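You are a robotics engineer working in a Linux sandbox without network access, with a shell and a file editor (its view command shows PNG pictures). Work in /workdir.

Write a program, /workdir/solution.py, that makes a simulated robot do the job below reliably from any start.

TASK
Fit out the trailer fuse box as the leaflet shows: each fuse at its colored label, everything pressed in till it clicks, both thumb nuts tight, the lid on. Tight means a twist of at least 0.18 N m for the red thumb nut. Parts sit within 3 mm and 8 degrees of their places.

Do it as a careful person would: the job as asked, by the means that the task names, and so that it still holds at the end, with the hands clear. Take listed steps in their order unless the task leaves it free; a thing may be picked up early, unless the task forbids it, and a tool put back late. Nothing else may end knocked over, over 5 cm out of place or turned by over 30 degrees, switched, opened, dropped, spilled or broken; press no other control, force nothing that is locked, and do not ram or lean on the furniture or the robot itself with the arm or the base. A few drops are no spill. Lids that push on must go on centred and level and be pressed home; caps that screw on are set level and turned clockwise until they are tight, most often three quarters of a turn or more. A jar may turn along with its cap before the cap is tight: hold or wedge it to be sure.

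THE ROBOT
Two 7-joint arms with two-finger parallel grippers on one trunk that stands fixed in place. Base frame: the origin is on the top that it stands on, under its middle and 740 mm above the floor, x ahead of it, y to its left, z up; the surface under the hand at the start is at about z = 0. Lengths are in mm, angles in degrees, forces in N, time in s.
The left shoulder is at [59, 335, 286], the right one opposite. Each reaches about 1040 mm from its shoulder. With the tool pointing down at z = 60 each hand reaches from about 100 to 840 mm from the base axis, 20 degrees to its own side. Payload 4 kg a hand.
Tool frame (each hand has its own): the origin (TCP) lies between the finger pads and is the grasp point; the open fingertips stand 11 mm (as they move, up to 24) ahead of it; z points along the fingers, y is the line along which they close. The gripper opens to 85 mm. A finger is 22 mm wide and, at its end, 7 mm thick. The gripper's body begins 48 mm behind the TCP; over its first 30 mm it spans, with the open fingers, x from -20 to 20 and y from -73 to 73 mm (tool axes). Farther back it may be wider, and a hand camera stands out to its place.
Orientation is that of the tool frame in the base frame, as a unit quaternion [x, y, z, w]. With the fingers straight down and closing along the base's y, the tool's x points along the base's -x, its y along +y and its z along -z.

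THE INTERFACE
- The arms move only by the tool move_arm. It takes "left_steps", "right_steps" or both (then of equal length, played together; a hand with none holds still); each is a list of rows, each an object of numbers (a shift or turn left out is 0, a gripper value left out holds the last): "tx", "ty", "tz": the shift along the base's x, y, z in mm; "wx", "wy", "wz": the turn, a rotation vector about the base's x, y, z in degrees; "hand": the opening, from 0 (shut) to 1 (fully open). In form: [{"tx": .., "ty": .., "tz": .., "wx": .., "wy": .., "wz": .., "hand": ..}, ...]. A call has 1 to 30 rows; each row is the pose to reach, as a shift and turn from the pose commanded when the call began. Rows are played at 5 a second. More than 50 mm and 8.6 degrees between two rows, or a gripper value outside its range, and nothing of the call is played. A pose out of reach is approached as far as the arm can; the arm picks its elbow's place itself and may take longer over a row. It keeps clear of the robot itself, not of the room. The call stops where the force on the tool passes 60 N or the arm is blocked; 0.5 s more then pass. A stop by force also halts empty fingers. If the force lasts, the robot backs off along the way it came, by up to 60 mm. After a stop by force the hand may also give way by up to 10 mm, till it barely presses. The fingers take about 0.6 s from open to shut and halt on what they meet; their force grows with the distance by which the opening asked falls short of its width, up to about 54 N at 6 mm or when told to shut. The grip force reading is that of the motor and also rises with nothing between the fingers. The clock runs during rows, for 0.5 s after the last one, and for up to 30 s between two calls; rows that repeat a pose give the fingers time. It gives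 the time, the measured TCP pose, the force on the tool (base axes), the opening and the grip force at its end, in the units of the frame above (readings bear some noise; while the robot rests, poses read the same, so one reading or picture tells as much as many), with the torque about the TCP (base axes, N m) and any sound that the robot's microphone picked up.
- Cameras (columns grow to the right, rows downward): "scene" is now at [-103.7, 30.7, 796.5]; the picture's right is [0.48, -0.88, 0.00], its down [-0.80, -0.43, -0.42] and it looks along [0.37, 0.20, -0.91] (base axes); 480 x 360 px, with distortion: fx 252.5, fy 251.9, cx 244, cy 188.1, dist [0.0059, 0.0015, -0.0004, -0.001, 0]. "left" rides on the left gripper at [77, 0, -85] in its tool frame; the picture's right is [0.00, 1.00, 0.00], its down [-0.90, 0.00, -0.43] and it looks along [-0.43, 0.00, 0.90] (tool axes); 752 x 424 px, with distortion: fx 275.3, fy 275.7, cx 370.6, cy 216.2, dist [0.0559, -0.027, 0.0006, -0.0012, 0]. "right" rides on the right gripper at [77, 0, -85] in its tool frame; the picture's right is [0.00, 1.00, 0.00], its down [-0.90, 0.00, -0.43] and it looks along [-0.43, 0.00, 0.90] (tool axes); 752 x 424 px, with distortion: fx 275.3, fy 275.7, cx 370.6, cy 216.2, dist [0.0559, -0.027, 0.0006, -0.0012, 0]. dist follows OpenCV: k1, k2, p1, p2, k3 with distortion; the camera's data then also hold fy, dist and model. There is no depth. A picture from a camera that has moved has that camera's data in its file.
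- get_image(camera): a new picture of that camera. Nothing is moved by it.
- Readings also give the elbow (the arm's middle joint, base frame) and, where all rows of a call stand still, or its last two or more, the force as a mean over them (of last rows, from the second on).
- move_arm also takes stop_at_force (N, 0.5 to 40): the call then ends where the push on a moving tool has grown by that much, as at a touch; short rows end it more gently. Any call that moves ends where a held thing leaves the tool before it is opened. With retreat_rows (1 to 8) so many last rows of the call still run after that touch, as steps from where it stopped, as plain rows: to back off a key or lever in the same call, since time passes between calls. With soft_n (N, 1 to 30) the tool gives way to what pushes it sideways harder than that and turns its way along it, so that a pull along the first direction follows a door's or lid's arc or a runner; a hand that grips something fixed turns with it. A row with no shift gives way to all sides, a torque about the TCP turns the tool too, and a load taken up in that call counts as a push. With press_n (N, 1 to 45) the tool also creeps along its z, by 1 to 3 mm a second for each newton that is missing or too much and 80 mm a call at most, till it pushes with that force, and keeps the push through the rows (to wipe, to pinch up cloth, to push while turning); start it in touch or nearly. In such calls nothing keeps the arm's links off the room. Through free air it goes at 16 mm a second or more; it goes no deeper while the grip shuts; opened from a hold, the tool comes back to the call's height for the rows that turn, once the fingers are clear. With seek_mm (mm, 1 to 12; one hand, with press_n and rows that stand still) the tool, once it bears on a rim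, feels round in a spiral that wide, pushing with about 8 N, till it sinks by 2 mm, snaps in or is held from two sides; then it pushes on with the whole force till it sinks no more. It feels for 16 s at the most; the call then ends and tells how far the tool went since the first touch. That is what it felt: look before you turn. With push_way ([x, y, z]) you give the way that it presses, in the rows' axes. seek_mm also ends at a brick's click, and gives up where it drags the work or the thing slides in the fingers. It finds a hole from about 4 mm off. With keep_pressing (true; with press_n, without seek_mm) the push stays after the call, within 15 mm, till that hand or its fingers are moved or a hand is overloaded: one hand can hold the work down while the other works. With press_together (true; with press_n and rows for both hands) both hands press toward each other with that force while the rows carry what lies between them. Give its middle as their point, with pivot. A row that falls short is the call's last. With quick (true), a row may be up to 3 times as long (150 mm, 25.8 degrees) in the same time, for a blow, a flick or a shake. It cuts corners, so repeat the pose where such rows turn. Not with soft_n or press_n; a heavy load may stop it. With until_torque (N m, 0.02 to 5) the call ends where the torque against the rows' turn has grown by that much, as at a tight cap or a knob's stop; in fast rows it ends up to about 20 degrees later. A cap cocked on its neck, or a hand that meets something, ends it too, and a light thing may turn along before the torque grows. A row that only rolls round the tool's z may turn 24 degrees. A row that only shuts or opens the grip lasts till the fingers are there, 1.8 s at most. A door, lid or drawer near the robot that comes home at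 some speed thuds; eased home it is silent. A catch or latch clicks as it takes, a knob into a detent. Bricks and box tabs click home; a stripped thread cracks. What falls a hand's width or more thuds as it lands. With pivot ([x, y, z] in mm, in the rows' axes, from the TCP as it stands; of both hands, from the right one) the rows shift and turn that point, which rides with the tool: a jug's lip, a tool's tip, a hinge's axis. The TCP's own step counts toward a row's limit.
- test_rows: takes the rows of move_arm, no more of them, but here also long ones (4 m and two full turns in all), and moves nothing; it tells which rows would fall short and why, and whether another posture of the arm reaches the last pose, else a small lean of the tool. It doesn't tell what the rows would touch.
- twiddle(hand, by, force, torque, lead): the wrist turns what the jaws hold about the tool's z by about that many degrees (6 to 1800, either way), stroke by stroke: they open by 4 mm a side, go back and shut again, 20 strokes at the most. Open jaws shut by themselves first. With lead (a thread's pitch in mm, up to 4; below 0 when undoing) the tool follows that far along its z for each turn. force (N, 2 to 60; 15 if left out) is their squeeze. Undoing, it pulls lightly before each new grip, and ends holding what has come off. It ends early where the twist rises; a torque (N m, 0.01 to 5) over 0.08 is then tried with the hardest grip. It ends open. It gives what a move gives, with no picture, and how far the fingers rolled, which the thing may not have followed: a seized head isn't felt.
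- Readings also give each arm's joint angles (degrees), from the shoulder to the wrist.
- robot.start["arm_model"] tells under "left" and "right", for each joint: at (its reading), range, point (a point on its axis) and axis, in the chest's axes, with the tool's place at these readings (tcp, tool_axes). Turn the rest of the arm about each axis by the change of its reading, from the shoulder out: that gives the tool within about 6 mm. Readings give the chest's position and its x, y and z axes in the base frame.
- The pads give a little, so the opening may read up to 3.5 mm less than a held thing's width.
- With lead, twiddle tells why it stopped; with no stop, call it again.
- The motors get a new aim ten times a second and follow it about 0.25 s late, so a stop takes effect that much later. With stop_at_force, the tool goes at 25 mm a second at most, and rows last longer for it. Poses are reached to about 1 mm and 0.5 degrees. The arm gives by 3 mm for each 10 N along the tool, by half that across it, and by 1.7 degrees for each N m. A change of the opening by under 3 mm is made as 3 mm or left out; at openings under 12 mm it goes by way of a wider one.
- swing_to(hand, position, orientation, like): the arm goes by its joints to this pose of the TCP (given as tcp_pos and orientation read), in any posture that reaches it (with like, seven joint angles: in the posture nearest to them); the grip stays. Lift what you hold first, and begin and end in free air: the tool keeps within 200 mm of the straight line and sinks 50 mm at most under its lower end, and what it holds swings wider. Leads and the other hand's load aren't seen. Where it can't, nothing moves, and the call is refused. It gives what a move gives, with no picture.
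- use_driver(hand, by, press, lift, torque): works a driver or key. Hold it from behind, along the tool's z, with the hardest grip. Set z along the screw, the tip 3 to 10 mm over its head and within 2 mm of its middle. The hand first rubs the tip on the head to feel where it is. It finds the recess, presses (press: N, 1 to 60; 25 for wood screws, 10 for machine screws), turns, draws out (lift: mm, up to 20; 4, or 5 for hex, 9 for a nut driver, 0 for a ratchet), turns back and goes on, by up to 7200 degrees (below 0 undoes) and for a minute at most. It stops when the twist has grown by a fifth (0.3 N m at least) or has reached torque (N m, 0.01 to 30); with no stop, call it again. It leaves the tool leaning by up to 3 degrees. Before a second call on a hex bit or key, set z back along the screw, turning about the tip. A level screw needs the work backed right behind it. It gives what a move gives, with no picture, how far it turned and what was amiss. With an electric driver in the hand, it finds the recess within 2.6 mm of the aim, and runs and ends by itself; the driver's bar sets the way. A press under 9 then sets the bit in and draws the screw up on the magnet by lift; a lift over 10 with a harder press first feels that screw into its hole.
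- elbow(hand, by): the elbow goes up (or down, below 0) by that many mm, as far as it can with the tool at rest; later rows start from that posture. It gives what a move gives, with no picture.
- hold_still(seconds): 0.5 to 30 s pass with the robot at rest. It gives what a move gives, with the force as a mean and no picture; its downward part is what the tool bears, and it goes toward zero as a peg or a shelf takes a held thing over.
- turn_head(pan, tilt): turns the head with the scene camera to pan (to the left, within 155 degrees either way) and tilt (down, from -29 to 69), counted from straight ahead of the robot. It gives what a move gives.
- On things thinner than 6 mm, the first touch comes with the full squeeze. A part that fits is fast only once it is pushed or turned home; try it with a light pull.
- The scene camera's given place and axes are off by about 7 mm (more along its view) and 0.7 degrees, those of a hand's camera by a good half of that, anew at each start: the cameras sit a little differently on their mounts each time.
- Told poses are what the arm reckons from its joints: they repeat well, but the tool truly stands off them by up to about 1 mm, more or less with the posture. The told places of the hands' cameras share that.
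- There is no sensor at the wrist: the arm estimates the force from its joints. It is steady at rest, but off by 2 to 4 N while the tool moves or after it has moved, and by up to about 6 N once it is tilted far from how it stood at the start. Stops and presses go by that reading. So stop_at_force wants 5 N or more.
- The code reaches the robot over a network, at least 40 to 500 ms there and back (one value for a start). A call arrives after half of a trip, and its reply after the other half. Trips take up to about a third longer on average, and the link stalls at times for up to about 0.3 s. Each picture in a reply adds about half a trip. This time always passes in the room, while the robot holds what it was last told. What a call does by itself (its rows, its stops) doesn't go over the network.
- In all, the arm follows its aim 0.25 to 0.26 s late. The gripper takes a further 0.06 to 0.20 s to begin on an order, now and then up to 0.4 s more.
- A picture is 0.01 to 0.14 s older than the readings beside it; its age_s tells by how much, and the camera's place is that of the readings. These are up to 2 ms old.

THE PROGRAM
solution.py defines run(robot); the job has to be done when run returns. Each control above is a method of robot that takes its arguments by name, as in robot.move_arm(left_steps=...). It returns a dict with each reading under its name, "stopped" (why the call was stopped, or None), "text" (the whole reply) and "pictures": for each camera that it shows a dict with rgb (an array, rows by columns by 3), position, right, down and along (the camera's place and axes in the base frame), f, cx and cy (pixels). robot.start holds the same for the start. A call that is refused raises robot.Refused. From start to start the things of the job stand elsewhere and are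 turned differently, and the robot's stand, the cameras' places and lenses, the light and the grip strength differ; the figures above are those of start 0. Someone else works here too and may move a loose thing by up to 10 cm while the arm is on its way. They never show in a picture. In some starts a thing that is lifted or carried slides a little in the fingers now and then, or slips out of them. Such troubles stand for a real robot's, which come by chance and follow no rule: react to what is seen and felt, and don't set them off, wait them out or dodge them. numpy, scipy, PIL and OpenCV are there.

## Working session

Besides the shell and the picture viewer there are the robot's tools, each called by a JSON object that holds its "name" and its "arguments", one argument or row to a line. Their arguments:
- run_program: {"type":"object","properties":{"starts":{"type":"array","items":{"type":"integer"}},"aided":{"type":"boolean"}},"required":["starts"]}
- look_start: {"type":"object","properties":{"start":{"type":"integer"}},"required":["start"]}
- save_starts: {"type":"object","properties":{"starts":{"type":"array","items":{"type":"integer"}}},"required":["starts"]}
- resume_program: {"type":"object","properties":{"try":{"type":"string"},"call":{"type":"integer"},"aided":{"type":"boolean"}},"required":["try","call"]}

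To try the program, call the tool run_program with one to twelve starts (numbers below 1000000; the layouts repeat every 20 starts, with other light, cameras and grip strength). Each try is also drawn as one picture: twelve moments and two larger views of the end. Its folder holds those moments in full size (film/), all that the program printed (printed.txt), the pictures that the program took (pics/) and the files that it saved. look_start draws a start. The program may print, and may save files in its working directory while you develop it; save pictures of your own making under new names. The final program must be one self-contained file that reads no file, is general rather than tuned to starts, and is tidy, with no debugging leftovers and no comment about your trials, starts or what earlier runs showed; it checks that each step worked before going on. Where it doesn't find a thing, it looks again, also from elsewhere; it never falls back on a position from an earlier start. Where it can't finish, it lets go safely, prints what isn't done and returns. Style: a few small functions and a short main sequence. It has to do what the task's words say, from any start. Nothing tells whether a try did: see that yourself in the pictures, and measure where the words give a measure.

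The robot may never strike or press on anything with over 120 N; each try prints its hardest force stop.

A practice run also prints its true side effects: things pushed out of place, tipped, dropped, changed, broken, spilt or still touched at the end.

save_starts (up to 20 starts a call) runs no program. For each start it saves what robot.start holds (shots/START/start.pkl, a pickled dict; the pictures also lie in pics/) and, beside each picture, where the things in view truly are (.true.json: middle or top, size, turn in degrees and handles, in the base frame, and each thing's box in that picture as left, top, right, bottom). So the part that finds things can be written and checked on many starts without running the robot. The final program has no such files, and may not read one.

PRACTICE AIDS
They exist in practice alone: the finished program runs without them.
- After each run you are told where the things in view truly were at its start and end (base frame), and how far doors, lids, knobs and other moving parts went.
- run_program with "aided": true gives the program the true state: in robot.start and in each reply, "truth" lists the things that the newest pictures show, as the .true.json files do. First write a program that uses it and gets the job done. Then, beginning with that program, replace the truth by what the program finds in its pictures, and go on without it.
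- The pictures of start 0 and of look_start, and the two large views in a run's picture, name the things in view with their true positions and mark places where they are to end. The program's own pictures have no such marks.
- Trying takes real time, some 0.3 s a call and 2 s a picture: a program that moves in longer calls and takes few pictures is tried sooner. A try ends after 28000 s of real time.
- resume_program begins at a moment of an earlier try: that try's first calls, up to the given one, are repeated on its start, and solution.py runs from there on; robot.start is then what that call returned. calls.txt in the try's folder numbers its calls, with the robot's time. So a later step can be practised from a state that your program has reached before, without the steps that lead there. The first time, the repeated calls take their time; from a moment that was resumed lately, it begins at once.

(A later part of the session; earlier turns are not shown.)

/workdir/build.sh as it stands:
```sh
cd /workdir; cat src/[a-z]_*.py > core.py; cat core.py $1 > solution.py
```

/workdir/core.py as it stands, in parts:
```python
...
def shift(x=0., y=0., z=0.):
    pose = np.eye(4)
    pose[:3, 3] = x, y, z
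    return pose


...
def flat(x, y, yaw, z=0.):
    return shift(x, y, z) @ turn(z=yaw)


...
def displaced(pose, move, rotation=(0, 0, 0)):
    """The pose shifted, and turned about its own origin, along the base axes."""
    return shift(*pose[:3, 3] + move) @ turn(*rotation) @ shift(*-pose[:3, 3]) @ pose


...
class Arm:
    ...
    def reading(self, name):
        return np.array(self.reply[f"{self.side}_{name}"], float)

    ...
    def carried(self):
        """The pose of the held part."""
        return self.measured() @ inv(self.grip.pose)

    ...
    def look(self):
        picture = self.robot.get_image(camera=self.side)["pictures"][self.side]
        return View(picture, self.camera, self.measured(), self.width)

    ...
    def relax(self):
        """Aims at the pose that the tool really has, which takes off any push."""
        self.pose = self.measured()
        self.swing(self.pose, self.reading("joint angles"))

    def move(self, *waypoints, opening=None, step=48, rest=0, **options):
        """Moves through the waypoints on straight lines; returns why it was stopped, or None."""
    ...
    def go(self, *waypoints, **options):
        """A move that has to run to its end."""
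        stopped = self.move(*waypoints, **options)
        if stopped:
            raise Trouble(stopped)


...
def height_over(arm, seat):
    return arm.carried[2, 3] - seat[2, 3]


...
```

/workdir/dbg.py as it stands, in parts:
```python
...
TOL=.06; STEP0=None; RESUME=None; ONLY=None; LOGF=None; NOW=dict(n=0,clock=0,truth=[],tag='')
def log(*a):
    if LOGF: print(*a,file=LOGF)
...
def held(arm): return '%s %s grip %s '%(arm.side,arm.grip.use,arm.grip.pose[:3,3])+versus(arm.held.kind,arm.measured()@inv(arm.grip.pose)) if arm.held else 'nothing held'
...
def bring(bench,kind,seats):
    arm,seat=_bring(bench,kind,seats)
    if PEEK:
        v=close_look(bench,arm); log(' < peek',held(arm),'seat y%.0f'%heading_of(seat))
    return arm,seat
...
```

```bash
cd /workdir && sed -n '/< peek/,$p' runs/029_start4/log.txt | grep -v "^ *#[0-9]* [0-9]*s" | sed 's/  */ /g; s/\[ /[/g; s/ rot \[[^]]*\]//' | cut -c1-130 | head -90
```

```text
 < peek left fit grip [0. 0. 35.3] est [294 349 57] y-0 t0 | err [0.1 -0.4 0.3] true y-90.0 t1 seat y-0
TRIAL (1.2, 0.6)
 < press #117 n9 False [-1.5 -0. 5.4] F [1.7 -1.2 7.9] 
 end 1.4 [-0.8 -0.9 0.4]
 end 1.3 [2.8 -1.8 0.4]
 end 0.2 [-1.3 -3.1 0.5]
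 end -0.0 [0.1 5.7 1.4]
middle [1.4 0.1 0. ]
 [0.1 -0.1 5.7] cmd [-0. 0.1 0. ] F [-0.4 0.2 3.2] M [-0.07, 0.02, -0.13] 
 [0. -0.1 5.7] cmd [-0.1 0.1 -1.5] F [-1.3 0.1 8.9] M [0.0, 0.05, -0.01] 
 [0. -0.1 5.7] cmd [-0.2 0.2 -3. ] F [-1.7 0.1 12. ] M [-0.05, 0.08, -0.07] 
 [0. -0.1 5.6] cmd [-0.4 0.3 -4.4] F [-2.4 0. 17.8] M [-0.05, 0.12, -0.05] 
 [0. 0. 5.4] cmd [-0.6 0.3 -5.7] F [-1.4 -0.7 18.4] M [-0.07, -0.11, -0.05] 
 [0.1 0. 5.3] cmd [-1. 0.4 -7.1] F [-1.7 -1.1 25.2] M [-0.07, 0.03, -0.03] 
 [0.1 -0.1 5.3] cmd [0. 0.1 0. ] F [-0.6 0.1 1.6] M [-0.05, 0.0, -0.05] 
 < press #130 n7 False [0.1 -0.1 5.3] F [-1.7 -1.1 25.2] 
 #131 look left
left fit grip [0. 0. 35.3] est [296 349 48] y-0 t0 | err [-0.1 -1.3 0.8] true y-90.0 t0
TRIAL (-0.6, -1.0)
 < press #141 n8 False [0.8 -0.1 7.9] F [3.8 2.4 9.5] 
 end 0.3 [-2.9 -0.5 1.5]
 end 0.2 [1.5 0.5 0.2]
 end -0.9 [0.2 -5.4 -0.3]
 end -1.0 [0.9 2.5 -0.6]
middle [0.2 -0.9 0. ]
 [-0. -0.1 7.8] cmd [0. 0.1 0. ] F [-0.6 -0.1 3.1] M [0.0, 0.03, 0.0] 
 [0. -0.1 7.3] cmd [0. 0.1 -1. ] F [-1.1 -0.3 7.3] M [0.02, 0.12, 0.0] 
 [0. -0.1 6.8] cmd [-0. 0.1 -2. ] F [-1.3 -0.7 10.1] M [0.08, 0.22, 0.01] 
 [-0.3 0. 6.3] cmd [0.2 0.1 -3. ] F [-1.6 -0.5 13.6] M [0.01, 0.27, 0.03] 
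 [-0.3 0. 5.9] cmd [0. 0.1 -4.1] F [-1.8 -0.1 16.8] M [-0.04, 0.33, 0.0] 
 [-0.1 0. 5.8] cmd [-0. -0. -5.5] F [-1.9 -0.7 19.9] M [0.05, 0.38, 0.01] 
 [0. 0. 5.4] cmd [-0. -0.1 -6.6] F [-2.4 -0.7 23.3] M [0.08, 0.41, 0.0] 
 [-0.2 -0.1 4.7] cmd [0.1 -0.1 -7.4] F [-2.6 -0.9 26.3] M [0.12, 0.46, 0.0] 
 [-0.2 -0.1 4.7] cmd [0. 0. 0.] F [0.6 -0.8 1.5] M [0.16, 0.32, -0.06] 
 < press #156 n9 False [-0.2 -0.1 4.7] F [-2.6 -0.9 26.3] 
 #157 look left
left fit grip [0. 0. 35.3] est [294 348 47] y-0 t1 | err [-0.5 -0.3 1.2] true y-90.0 t2
TRIAL (0, 0)
 < press #167 n8 False [0.1 0.2 7.7] F [0.2 0.2 9.6] 
 end 0.2 [-2.2 -1. 2.2]
 end 0.0 [3.6 -0.3 -0.7]
 end 0.3 [1.5 -5.5 -0.2]
 end 0.1 [-0.1 4.3 -0.5]
middle [0.1 0.2 0. ]
 [-0.1 -0.1 7.7] cmd [0.1 0.1 0. ] F [-0.6 0. 3.1] M [-0.02, 0.03, 0.01] 
 [0. -0.1 7.3] cmd [0.1 0.2 -1.1] F [-1. -0.5 7.5] M [0.02, 0.11, 0.01] 
 [0.1 -0.2 6.7] cmd [0. 0.5 -2. ] F [-1.1 -0.8 8.7] M [0.05, 0.16, -0.02] 
 [0.1 -0.2 6.3] cmd [-0. 0.3 -3.1] F [-0.3 -2.9 12.1] M [0.03, 0.17, 0.02] 
 [0. 0. 6.] cmd [-0.2 0.3 -4.3] F [-0.5 -2.9 15.9] M [-0.02, 0.27, 0.02] 
 [0.1 -0. 5.9] cmd [-0.5 0.3 -5.7] F [-1.6 -1.4 20.3] M [0.12, 0.42, -0.09] 
 [0.1 -0. 5.9] cmd [-0.7 -0. -7.2] F [-0.6 -2. 24.9] M [0.06, 0.36, -0.1] 
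 [0.2 -0. 5.9] cmd [-1. -0.1 -8.7] F [-0.8 -2.1 27.3] M [0.11, 0.4, -0.07] 
 [0.2 -0. 5.8] cmd [-1.2 -0.3 -10.1] F [-1.5 -2.1 33.8] M [0.1, 0.55, -0.08] 
 [0.2 -0. 5.8] cmd [-1.5 -0.5 -11.6] F [-0.6 -0.8 36.6] M [0.12, 0.65, -0.1] 
 [0.3 -0. 5.7] cmd [-1.8 -0.6 -13. ] F [-1.2 -1.1 42.3] M [0.14, 0.64, -0.12] 
 [0.7 -0.2 5.5] cmd [-2.4 -0.5 -14.3] F [-0.4 0. 44.7] M [0.19, 0.59, -0.12] 
 [1.1 -0.2 5.2] cmd [-3. -0.5 -15.5] F [0.5 -1.9 46.5] M [0.15, 0.54, -0.08] 
 [1.4 -0. 4.6] cmd [-3.9 -0.4 -16.4] F [0.3 0.8 49.2] M [0.08, 0.42, -0.08] 
 [2.5 -0.2 3.2] cmd [-5.7 0.1 -16.5] F [2.8 2.6 57.1] M [0.01, -0.03, 0.02] 
 [2.6 -0.2 3.1] cmd [0. 0. 0.1] F [-1.1 -0.2 1.4] M [-0.2, -0.29, 0.03] 
 < press #189 n16 False [2.6 -0.2 3.1] F [2.8 2.6 57.1] 
 #190 look left
left fit grip [0. 0. 35.3] est [297 349 46] y-0 t2 | err [1. -0.5 -1.4] true y-90.0 t3
 > travel ('left', '(290.0,600.0,330.0 y-10 t180)')
END call 194 clock 387.4 cpu 13
```

```bash
cd /workdir && cat > cfg.py <<'E'
TRIES=1; MAXFAIL=1; RESUME='025_*4'; ONLY=1; TOL=.6; VERBOSE=0
def plug_in(bench, kind, place, height=35):
    global LOGF
    arm, seat = bring(bench, kind, [flat(*place, yaw, height) for yaw in ((0,) if kind in ("relay", "flasher") else (0, 180))])
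    start = shift(z=-2) @ arm.pose; keep=LOGF; LOGF=None
    for off in [(x,y) for y in (0,-1,1) for x in (0,-1,-2,1,2)]+[(0,-2),(0,2),(0,0)]:
        arm.go(displaced(start,(0,0,2)), rest=1); arm.go(displaced(start,(*off,0)), rest=1); f0,m0=arm.reading('force'),arm.reading('moment'); tr=[]
        for i in range(12):
            arm.move(shift(*(seat[:2,3]+off-arm.carried[:2,3])*.7,-1.3)@arm.pose,rest=1); f=arm.reading('force')-f0
            tr.append('%.1f:%.0f'%(height_over(arm,seat),f[2]))
            if f[2]>9: break
        print(off,(arm.carried-seat)[:3,3],'F',f,'M',(arm.reading('moment')-m0).round(2).tolist(),*tr[-5:],file=keep)
        arm.relax()
    LOGF=keep; arm.look(); log(held(arm))
E
sh build.sh "dbg.py cfg.py"
```

```text
(no output)
```

{"name": "resume_program", "arguments": {
  "try": "025_start4",
  "call": 57,
  "aided": true
}}

```text
start 4: the program ran to its end; ended at 532 s after 256 calls; force stops 0; side effects: none; picture: runs/030_start4/film.png
truly, at the start (base frame, mm): main fuse middle [206.0, -21.0, 29.0], turned -2.0 degrees; green blade fuse middle [255.0, -129.0, 27.0], turned -92.0 degrees; yellow blade fuse middle [301.0, -85.0, 27.0], turned -92.0 degrees; circuit breaker middle [298.0, -177.0, 32.0], turned -92.0 degrees; orange blade fuse middle [260.0, 9.0, 27.0], turned -92.0 degrees; blue blade fuse middle [303.0, -39.0, 27.0], turned -92.0 degrees; red blade fuse middle [258.0, -37.0, 27.0], turned -92.0 degrees; orange blade fuse middle [250.0, 87.0, 9.0], turned -58.0 degrees; yellow blade fuse middle [256.0, -83.0, 27.0], turned -92.0 degrees; green blade fuse middle [299.0, -131.0, 27.0], turned -92.0 degrees; circuit breaker middle [253.0, -175.0, 32.0], turned -92.0 degrees; plug-in relay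 middle [437.0, -171.0, 14.0], turned 174.0 degrees; turn signal flasher middle [338.0, 69.0, 14.0], turned 180.0 degrees; plug-in relay middle [118.0, 51.0, 14.0], turned 119.0 degrees; plug-in relay middle [126.0, 101.0, 14.0], turned 75.0 degrees; red thumb nut middle [202.0, -111.0, 32.0], turned -92.0 degrees
truly, at the end (base frame, mm): main fuse middle [206.0, -21.0, 29.0], turned -2.0 degrees; green blade fuse middle [255.0, -129.0, 27.0], turned -92.0 degrees; yellow blade fuse middle [301.0, -85.0, 27.0], turned -92.0 degrees; circuit breaker middle [298.0, -177.0, 32.0], turned -92.0 degrees; orange blade fuse middle [260.0, 9.0, 27.0], turned -92.0 degrees; blue blade fuse middle [303.0, -39.0, 27.0], turned -92.0 degrees; red blade fuse middle [258.0, -37.0, 27.0], turned -92.0 degrees; orange blade fuse middle [250.0, 87.0, 9.0], turned -58.0 degrees; yellow blade fuse middle [256.0, -83.0, 27.0], turned -92.0 degrees; green blade fuse middle [299.0, -131.0, 27.0], turned -92.0 degrees; circuit breaker middle [253.0, -175.0, 32.0], turned -92.0 degrees; plug-in relay middle [437.0, -171.0, 14.0], turned 174.0 degrees; turn signal flasher middle [338.0, 69.0, 14.0], turned 180.0 degrees; plug-in relay middle [490.0, 0.0, 14.0], turned -45.0 degrees; plug-in relay middle [491.0, -120.0, 20.0], turned -90.0 degrees; red thumb nut middle [202.0, -111.0, 32.0], turned -92.0 degrees
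```

```bash
cd /workdir && sed -n '/< peek/,$p' runs/030_start4/log.txt | grep -v "^ *#[0-9]* [0-9]*s" | sed 's/  */ /g; s/\[ /[/g; s/ rot \[[^]]*\]//' | cut -c1-130 | head -22
```

```text
 < peek left fit grip [0. 0. 35.3] est [294 349 57] y-0 t0 | err [1.3 -0.5 0.4] true y-90.0 t0 seat y-0
(0, 0) [0.3 -0.1 4.9] F [0.6 -1. 12.9] M [-0.07, 0.01, 0.02] 6.7:0 4.9:2 4.9:4 4.8:7 4.9:13
(-1, 0) [-0.3 0.2 5.3] F [7.6 0.5 10.5] M [0.01, 0.21, 0.15] 6.9:1 6.0:1 5.3:2 5.3:8 5.3:10
(-2, 0) [-2. 0.2 12.5] F [0.1 3.3 11.8] M [0.08, 0.31, -0.05] 12.5:1 12.5:5 12.5:8 12.5:12
(1, 0) [1.5 0. 6.7] F [0.7 0.7 9.5] M [0.5, -0.28, -0.03] 9.1:1 8.0:2 6.7:1 6.7:7 6.7:10
(2, 0) [1.7 0.1 8.3] F [-3.1 1.1 9.5] M [-0.01, 0.23, 0.07] 10.4:2 10.0:4 9.4:5 8.5:7 8.3:10
(0, -1) [0.6 -1. 6.4] F [3.2 0.4 11.3] M [0.37, 0.15, 0.26] 9.6:5 9.1:7 8.2:8 6.9:8 6.4:11
(-1, -1) [0.4 -0.9 6.5] F [8.5 -0.5 11.1] M [-0.11, -0.46, 0.34] 9.5:6 8.7:8 7.2:9 7.0:9 6.5:11
(-2, -1) [-1.1 -1.1 5.7] F [6.1 1.8 11.5] M [-0.35, -0.25, 0.0] 7.5:1 6.1:1 5.8:6 5.7:8 5.7:12
(1, -1) [-0.1 -1. 6.9] F [-9.9 2.6 10.2] M [-0.23, 0.3, -0.04] 10.3:4 9.1:8 8.3:7 7.1:8 6.9:10
(2, -1) [1. -1.2 3.2] F [-6.8 -0.3 11.3] M [-0.17, -0.01, 0.08] 5.5:2 4.0:2 3.8:5 3.2:8 3.2:11
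(0, 1) [-0. 1.1 6.1] F [-0.1 -1.3 9.6] M [0.12, 0.19, -0.09] 8.0:0 6.6:0 6.1:4 6.1:7 6.1:10
(-1, 1) [-0.9 1.2 6.1] F [-1.2 1.5 9.9] M [-0.15, 0.21, 0.05] 8.4:0 6.9:0 6.1:2 6.1:7 6.1:10
(-2, 1) [-0.9 1. 6.1] F [6.3 -1.2 14.2] M [0.02, -0.24, 0.18] 6.9:2 6.2:4 6.2:5 6.1:8 6.1:14
(1, 1) [1.1 1.3 5.7] F [-2.1 0.4 12.5] M [0.04, 0.35, 0.03] 6.5:1 6.1:3 6.1:6 5.7:9 5.7:12
(2, 1) [1.5 0.6 5.8] F [-0.3 -0.2 10.1] M [-0.13, 0.47, 0.21] 8.2:0 6.5:1 5.9:0 5.8:7 5.8:10
(0, -2) [0.5 -2.3 7. ] F [2.9 1.7 9.4] M [-0.04, -0.42, 0.1] 10.1:4 9.7:6 9.2:6 8.5:9 7.0:9
(0, 2) [0.5 2. 5.9] F [0.7 -5.7 13.5] M [-0.04, 0.32, 0.06] 7.1:2 5.9:3 5.9:5 6.0:8 5.9:14
(0, 0) [0.6 0. 7.4] F [2.1 0. 9.2] M [0.19, -0.17, 0.01] 9.5:2 9.4:6 9.0:7 8.5:9 7.4:9
 #304 look left
left fit grip [0. 0. 35.3] est [295 349 50] y-0 t1 | err [0. -0.4 0.9] true y-90.0 t2
 > set_down 
```

```bash
cd /workdir && cat > cfg.py <<'E'
TRIES=1; MAXFAIL=1; RESUME='025_*4'; ONLY=1; TOL=.6; VERBOSE=0
def plug_in(bench, kind, place, height=35):
    global LOGF
    arm, seat = bring(bench, kind, [flat(*place, yaw, height) for yaw in ((0,) if kind in ("relay", "flasher") else (0, 180))])
    start = shift(z=-2) @ arm.pose; keep=LOGF; LOGF=None
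    for off,force,amp in [((0,0),13,4),((0,.8),13,4),((0,.8),9,6),((1.5,0),13,6),((0,-2),13,6),((0,0),18,6),((0,0),13,6)]:
        arm.go(displaced(start,(0,0,2)), rest=1); arm.go(displaced(start,(*off,0)), rest=1); f0=arm.reading('force')
        for i in range(16):
            arm.move(shift(*(seat[:2,3]+off-arm.carried[:2,3]),-1.3)@arm.pose,rest=1); f=arm.reading('force')-f0
            if f[2]>force and height_over(arm,seat)<7: break
        print(off,force,amp,(arm.carried-seat)[:3,3],'F',f,file=keep); p=arm.pose
        for w in ((0,1),(0,-1),(1,0),(-1,0),(0,1),(0,-1),(0,0)):
            arm.move(shift(*amp*np.array(w))@p,rest=1); print('    ',w,(arm.carried-seat)[:3,3],'F',arm.reading('force')-f0,arm.reply.get('heard') or '',file=keep)
        arm.relax()
    LOGF=keep; arm.look(); log(held(arm))
E
sh build.sh "dbg.py cfg.py"
```

```text
(no output)
```

{"name": "resume_program", "arguments": {
  "try": "025_start4",
  "call": 57,
  "aided": true
}}

```text
start 4: the program ran to its end; ended at 471 s after 198 calls; force stops 0; side effects: none; picture: runs/031_start4/film.png
truly, at the start (base frame, mm): main fuse middle [206.0, -21.0, 29.0], turned -2.0 degrees; green blade fuse middle [255.0, -129.0, 27.0], turned -92.0 degrees; yellow blade fuse middle [301.0, -85.0, 27.0], turned -92.0 degrees; circuit breaker middle [298.0, -177.0, 32.0], turned -92.0 degrees; orange blade fuse middle [260.0, 9.0, 27.0], turned -92.0 degrees; blue blade fuse middle [303.0, -39.0, 27.0], turned -92.0 degrees; red blade fuse middle [258.0, -37.0, 27.0], turned -92.0 degrees; orange blade fuse middle [250.0, 87.0, 9.0], turned -58.0 degrees; yellow blade fuse middle [256.0, -83.0, 27.0], turned -92.0 degrees; green blade fuse middle [299.0, -131.0, 27.0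], turned -92.0 degrees; circuit breaker middle [253.0, -175.0, 32.0], turned -92.0 degrees; plug-in relay middle [437.0, -171.0, 14.0], turned 174.0 degrees; turn signal flasher middle [338.0, 69.0, 14.0], turned 180.0 degrees; plug-in relay middle [118.0, 51.0, 14.0], turned 119.0 degrees; plug-in relay middle [126.0, 101.0, 14.0], turned 75.0 degrees; red thumb nut middle [202.0, -111.0, 32.0], turned -92.0 degrees
truly, at the end (base frame, mm): main fuse middle [206.0, -21.0, 29.0], turned -2.0 degrees; green blade fuse middle [255.0, -129.0, 27.0], turned -92.0 degrees; yellow blade fuse middle [301.0, -85.0, 27.0], turned -92.0 degrees; circuit breaker middle [298.0, -177.0, 32.0], turned -92.0 degrees; orange blade fuse middle [260.0, 9.0, 27.0], turned -92.0 degrees; blue blade fuse middle [303.0, -39.0, 27.0], turned -92.0 degrees; red blade fuse middle [258.0, -37.0, 27.0], turned -92.0 degrees; orange blade fuse middle [250.0, 87.0, 9.0], turned -58.0 degrees; yellow blade fuse middle [256.0, -83.0, 27.0], turned -92.0 degrees; green blade fuse middle [299.0, -131.0, 27.0], turned -92.0 degrees; circuit breaker middle [253.0, -175.0, 32.0], turned -92.0 degrees; plug-in relay middle [437.0, -171.0, 14.0], turned 174.0 degrees; turn signal flasher middle [338.0, 69.0, 14.0], turned 180.0 degrees; plug-in relay middle [490.0, 0.0, 14.0], turned -45.0 degrees; plug-in relay middle [491.0, -120.0, 20.0], turned -90.0 degrees; red thumb nut middle [202.0, -111.0, 32.0], turned -92.0 degrees
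```

```bash
cd /workdir && sed -n '/< peek/,$p' runs/031_start4/log.txt | grep -v "^ *#[0-9]* [0-9]*s" | sed 's/  */ /g; s/\[ /[/g; s/ rot \[[^]]*\]//' | cut -c1-130 | head -59
```

```text
 < peek left fit grip [0. 0. 35.3] est [294 348 58] y-0 t0 | err [0.1 -0.5 0.6] true y-90.0 t0 seat y-0
(0, 0) 13 4 [0.6 0.2 5.7] F [1.1 -0.9 13.5]
 (0, 1) [0.6 0.3 5.6] F [2.6 -9.2 12.9] 
 (0, -1) [0.5 0.1 5.7] F [3.3 9.4 12.8] 
 (1, 0) [0.7 0.2 5.6] F [-3.1 0.6 15.4] 
 (-1, 0) [0.3 0.3 5.6] F [8.4 -0.2 9.9] 
 (0, 1) [0.7 0.4 5.7] F [2. -9.6 14.5] 
 (0, -1) [0.5 0.1 5.5] F [2.5 7.2 13.2] 
 (0, 0) [0.6 0.1 5.5] F [2.4 -1.9 14.6] 
(0, 0.8) 13 4 [0.5 0.5 5.4] F [3.1 -4.6 18.1]
 (0, 1) [0.3 0.6 5.5] F [3. -15.3 18.4] 
 (0, -1) [0.2 0.5 5.3] F [1.2 7.7 19.5] 
 (1, 0) [0.2 0.4 5.1] F [-2. -0.8 19.8] 
 (-1, 0) [-1.2 0.6 5.5] F [4.7 -3. 17.7] 
 (0, 1) [-1.1 0.7 5.4] F [-0.1 -15.6 19.7] 
 (0, -1) [-1.2 0.5 5.4] F [-0.4 6.7 18.1] 
 (0, 0) [-1.2 0.4 5.5] F [0.7 -3.7 18.3] 
(0, 0.8) 9 6 [0.1 0.8 5.2] F [-0.5 0.5 10.3]
 (0, 1) [0.1 0.9 5.7] F [0.7 -14.3 11. ] 
 (0, -1) [0.6 -0.4 5.4] F [0.5 10.5 9.2] 
 (1, 0) [0.9 -0.1 5.1] F [-6.4 -0.4 12.8] 
 (-1, 0) [0.6 -0.2 5.4] F [8.4 -1.5 7.3] 
 (0, 1) [0.6 0.9 5.1] F [1.5 -16. 8.5] 
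 (0, -1) [0.5 -0.5 5.1] F [1.2 13.1 8.8] 
 (0, 0) [0.7 -0.4 5.1] F [1. -3.4 9.2] 
(1.5, 0) 13 6 [1. -0.2 6.1] F [-7.9 -0.4 13.4]
 (0, 1) [2.8 1.8 5.4] F [-3.5 -10.6 9.5] 
 (0, -1) [2.3 -1.9 4.3] F [-5. 8. 6.4] 
 (1, 0) [2.3 -1.7 4. ] F [-13.5 -1.6 9.7] 
 (-1, 0) [1.9 -1.6 4.3] F [2. -4.6 4.9] 
 (0, 1) [1.9 -1.4 4.2] F [-2.8 -16.8 7.7] 
 (0, -1) [2.2 -1.7 4.1] F [-4.3 8.6 6.7] 
 (0, 0) [2.1 -1.3 4.1] F [-4.5 -5. 7.4] 
(0, -2) 13 6 [1. -1.9 6.3] F [5.6 -1.5 13.5]
 (0, 1) [1. -0.9 5.7] F [5.3 -14.1 11. ] 
 (0, -1) [0.9 -1.2 5.3] F [4.5 15.1 7.6] 
 (1, 0) [1.1 -1.3 5.1] F [-2.6 0.1 11.2] 
 (-1, 0) [0.8 -1.4 5.2] F [12.9 0. 6.6] 
 (0, 1) [0.9 -1.2 4.9] F [5.1 -13.8 8.4] 
 (0, -1) [0.8 -1.7 4.8] F [5. 14.5 8.3] 
 (0, 0) [1.1 -1.5 5. ] F [5.4 0.5 9.4] 
(0, 0) 18 6 [1.2 0.4 5.6] F [17. 3.2 22. ]
 (0, 1) [1.3 0.2 5.6] F [17.3 -12.6 26. ] 
 (0, -1) [1.2 -1.2 4.8] F [18.4 16.9 12.5] 
 (1, 0) [1.4 -0.9 4.7] F [8.7 1.3 24. ] 
 (-1, 0) [0.9 -1. 4.7] F [30.3 4.1 12.7] 
 (0, 1) [1.2 -0.4 4.3] F [21.3 -8.3 15.8] 
 (0, -1) [1.2 -1.1 4.2] F [25.2 15.5 14.6] 
 (0, 0) [1.3 -1.1 4. ] F [22. 2.5 16.6] 
(0, 0) 13 6 [0.4 -0.4 5.7] F [8.5 -0.2 15.1]
 (0, 1) [0.8 0.1 5.6] F [4.8 -10. 16.6] 
 (0, -1) [0.8 -0.3 5.2] F [8.8 11. 12.8] 
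 (1, 0) [0.7 -0.1 5. ] F [-1.7 -1.5 18.1] 
 (-1, 0) [0.1 -0.1 5.1] F [16. 2. 9.1] 
 (0, 1) [0.5 0.2 4.8] F [6.6 -13.6 12.9] 
 (0, -1) [0.7 -0.5 4.6] F [8.6 9.4 12.3] 
 (0, 0) [0.5 -0.2 4.4] F [7.6 -0.3 12.4] 
 #246 look left
left fit grip [0. 0. 35.3] est [295 349 47] y-0 t1 | err [-0.1 -0.4 0.9] true y-90.0 t2
```

```bash
cd /workdir && sed -n '1,400p' src/b_see.py | sed -n '/^def likeness/,$p'
```

```text
def likeness(shape, views, poses, blur):
    """How well the shape explains the views at each of some poses, all of which lie near the first."""
    total = np.zeros(len(poses))
    for view in views:
        layer = view.layer(blur)
        points, normals, paints, bounds = view.outline(shape, poses[0])
        pixels = view.project(points, poses)
        across, along = ((sample(layer, pixels - way * (blur + .3)) - sample(layer, pixels + way * (blur + .3)))[..., :3] for way in (normals, normals[:, ::-1] * np.float32([1, -1])))
        size, noise = (np.sqrt(np.einsum("pnk,pnk->pn", step, step)) for step in (across, along))
        contrast = np.where(bounds & PAINT_IS_KNOWN[paints], np.einsum("pnk,nk->pn", across, PAINT_WAYS[paints]), size - noise)
        total += (contrast / (abs(contrast) + 1.5 * noise + .08)).sum(1) / (len(points) / 2 + len(shape.edges) / 4)
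        points, paints, weights = view.surface(shape, poses[0])
        colours, glints = sample(layer, view.project(points, poses)), PAINT_GLINTS[paints]
        total += .5 * (np.exp(-(hue_gap(colours, paints) / .2) ** 2) - 1) @ (weights * PAINT_IS_KNOWN[paints]) / (weights.sum() + .1)
        total += .3 * colours[..., 3] / (colours[..., 3] + .15) @ np.where(glints, 1 / (glints.sum() + 4), -1 / ((~glints).sum() + 4))
    return total / max(len(views), 1)


def nudged(shape, pose, nudges):
    """Copies of a pose, each shifted and turned about the shape's middle by one row of nudges."""
    poses, middle = np.tile(pose, (len(nudges), 1, 1)), apply(pose, shape.middle)
    poses[:, :3, :3] = Rotation.from_rotvec(nudges[:, 3:], degrees=True).as_matrix() @ pose[:3, :3]
    poses[:, :3, 3] = middle + nudges[:, :3] - poses[:, :3, :3] @ shape.middle
    return poses


def climb(shape, views, pose, spread, blurs, count=100, ground=None):
    """Improves a pose by trying ever closer random changes; returns the likeness and the pose."""
    random, spread = np.random.default_rng(0), np.diag(spread) if np.ndim(spread) == 1 else spread
    for blur in blurs:
        nudges = random.normal(size=(count // 2, len(spread))) @ spread
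        nudges = np.r_[0 * nudges[:1], nudges, -nudges]
        poses = nudged(shape, pose, nudges)
        best = nudges[np.argsort(-rating(shape, views, poses, blur, ground))[:8]]
        pose = nudged(shape, pose, best.mean(0)[None])[0]
        spread = np.linalg.qr(np.r_[.35 * spread, best * .3], mode="r")
    poses = pose[None].copy()
    return rating(shape, views, poses, blurs[-1], ground)[0], poses[0]


def rating(shape, views, poses, blur, ground):
    """The likeness; with a ground, the poses are first set down on it, and those that lie low are preferred."""
    if ground is None:
        return likeness(shape, views, poses, blur)
    points = shape.edges[:, :3] @ poses[:, :3, :3].transpose(0, 2, 1) + poses[:, None, :3, 3]
    poses[:, 2, 3] += (sample(ground, points[..., 1::-1] - GRID_ORIGIN[::-1]) - points[..., 2]).max(1)
    return likeness(shape, views, poses, blur) - .004 * (poses[:, 2] @ [*shape.middle, 1])


def height_map(fixtures):
    """The height of whatever a loose part would rest on, mm by mm; a dark line on wood is a slit."""
    ground = np.zeros(np.multiply(GRID_SIZE, GRID_STEP), np.float32)
    for solid, pose in sorted(((solid, pose) for shape, pose in fixtures for solid in shape.solids), key=lambda one: one[0].top):
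        outline = apply(pose, np.pad(solid.outline, ((0, 0), (0, 1))))[:, 1::-1] - GRID_ORIGIN[::-1]
        cv2.fillConvexPoly(ground, np.rint(outline).astype(np.int32), solid.top - 12 * (solid.length < 3))
    return cv2.erode(ground, np.ones((4, 4)))


def colour_edges(shape, view, pose, reach):
    """Points on the edges of a shape's coloured solids, the places where the picture shows them, and their normals."""
    points, normals, paints, bounds = view.outline(shape, pose)
    keep = bounds & (norm(PAINT_HUES[paints], axis=1) > .3)
    points, normals, paints, steps = points[keep], normals[keep], paints[keep], np.arange(-reach - 1, reach + 1.1, .2)
    pixels = view.project(points, pose)
    colours = sample(cv2.GaussianBlur(view.rgb / view.camera.cast, (0, 0), .7), pixels[:, None] + normals[:, None] * steps[:, None])
    profile = np.einsum("nsk,nk->ns", -np.diff(colours), PAINT_WAYS[paints, 1:])
    slope = profile[:, :-10] - profile[:, 10:]
    best = slope.argmax(1)
    keep = (slope.max(1) > 20) & (best > 0) & (best < slope.shape[1] - 1)
    return points[keep], (pixels + normals * steps[5:-5][best, None])[keep], normals[keep]


def fit_edges(shape, views, pose, camera=None, guides=None):
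    """Fits a level shape to the colour edges in the views, and with it the offset of the camera, if one is given."""
    def setting(x):
        if camera:
            camera.offset = shift(*x[4:7]) @ turn(*x[7:])
        return displaced(pose, (*x[:2], 0), (0, 0, x[2]))

    def misfit(x):
        now = setting(x)
        gaps = [((view.project(points, now) - pixels) * normals).sum(1) + x[3] for view, (points, pixels, normals) in zip(views, matches)]
        return np.concatenate(gaps + [x * (.01, .01, .01, 1, .1, .1, .1, 1, 1, 1)[:len(x)]])

    x = np.r_[0, 0, 0, 0, np.ravel(difference(np.eye(4), camera.offset)) if camera else []]
    for reach in (4, 3, 2):
        matches = [colour_edges(shape, view, guide, reach) for view, guide in zip(views, guides or [setting(x)] * len(views))]
        for scale in (3, .4):
            x = x + least_squares(lambda d: misfit(x + d - 1), np.ones(len(x)), loss="soft_l1", f_scale=scale, diff_step=.05, max_nfev=12).x - 1
        guides = None
    return setting(x)


def stand_out(view, paint):
    """A picture of how strongly each pixel shows the paint."""
    layer, way = view.layer(.7)[..., :3], PAINT_WAYS[list(PAINTS).index(paint)] / 2
    if paint == "dark":
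        return -layer[..., 0] / 2 - (norm(layer[..., 1:], axis=2) - .08).clip(0)
    if paint == "white":
        return layer[..., 0] / 2 - norm(layer[..., 1:], axis=2)
    if paint == "mirror":
        return cv2.GaussianBlur(abs(layer[..., 0] - cv2.GaussianBlur(layer[..., 0], (0, 0), 12)), (0, 0), 3)
    return (layer @ way - 1.5 * abs(layer @ np.float32([0, way[2], -way[1]]))).clip(0)


def patches(views, paint, heights, ignored):
    """Small patches of a paint, at the heights of a map, on which the views agree; each with its strength. Some solids are left out."""
    points, maps = grid_points(heights.ravel()), []
    for view in views:
        free, pixels = view.free.copy(), view.project(points).reshape(*GRID_SIZE, 2)
        for solid, pose in ignored:
            corners = [(*corner, z) for corner in solid.outline for z in (solid.bottom, solid.top)]
            cv2.fillConvexPoly(free, cv2.convexHull(view.project(corners, pose).clip(-5000, 5000).astype(np.int32)), 0)
        picture, seen = sample(stand_out(view, paint), pixels), sample(cv2.erode(free, np.ones((3, 3))), pixels) > 0
        patch = cv2.morphologyEx(np.where(seen, picture, np.median(picture[seen]) if seen.any() else 0), cv2.MORPH_TOPHAT, DISC)
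        maps.append(np.where(seen, patch, np.nan))
    level = cv2.GaussianBlur(middle_of(np.array(maps)), (0, 0), 2)
    peaks = np.flatnonzero((level == cv2.dilate(level, np.ones((9, 9)))) & (level > .1))
    return list(zip(level.ravel()[peaks], points[peaks]))


def recognise(kind, views, point, ground, reach=12):
    """The likeness and the pose of a part whose body is near a point, in any way that it may rest."""
    shape, tries = SHAPES[kind], []
    steps = np.array(sorted(product(np.arange(-reach, reach + 1, 3), repeat=2), key=norm))
    for rest, yaw in product(RESTS[kind], range(0, 360, 15)):
        poses = np.tile(shift(*point) @ turn(z=yaw) @ rest @ shift(z=-shape.top / 2), (len(steps), 1, 1))
        poses[:, :2, 3] += steps
        scores = rating(shape, views, poses, 2, ground)
        tries.append((scores.max(), poses[scores.argmax()]))
    tries = sorted(tries, key=lambda one: -one[0])[:10]
    tries = [climb(shape, views, pose, (1.2, 1.2, 0, 3, 3, 4), (2, 2, 1, 1, 1), 60, ground) for _, pose in tries]
    pose = max(tries, key=lambda one: one[0])[1]
    return refine(shape, views, pose, ground)


def refine(shape, views, pose, ground):
    """The likeness and the exact pose of a part that rests about as given: level if it is nearly so, else in any way."""
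    upright = pose[:3, np.argmax(abs(pose[2, :3]))]
    lean = np.degrees(np.cross(upright * np.sign(upright[2]), (0, 0, 1)))
    if norm(lean) < 4:
        pose = climb(shape, views, nudged(shape, pose, np.r_[0, 0, 0, lean][None])[0], (1, 1, 0, 0, 0, 2), (2, 1, 1, 1, 1), 60, ground)[1]
    else:
        pose = climb(shape, views, pose, (1, 1, .5, 3, 3, 3), (2, 2) + (1,) * 6)[1]
    return likeness(shape, views, pose[None], 1)[0], pose
```

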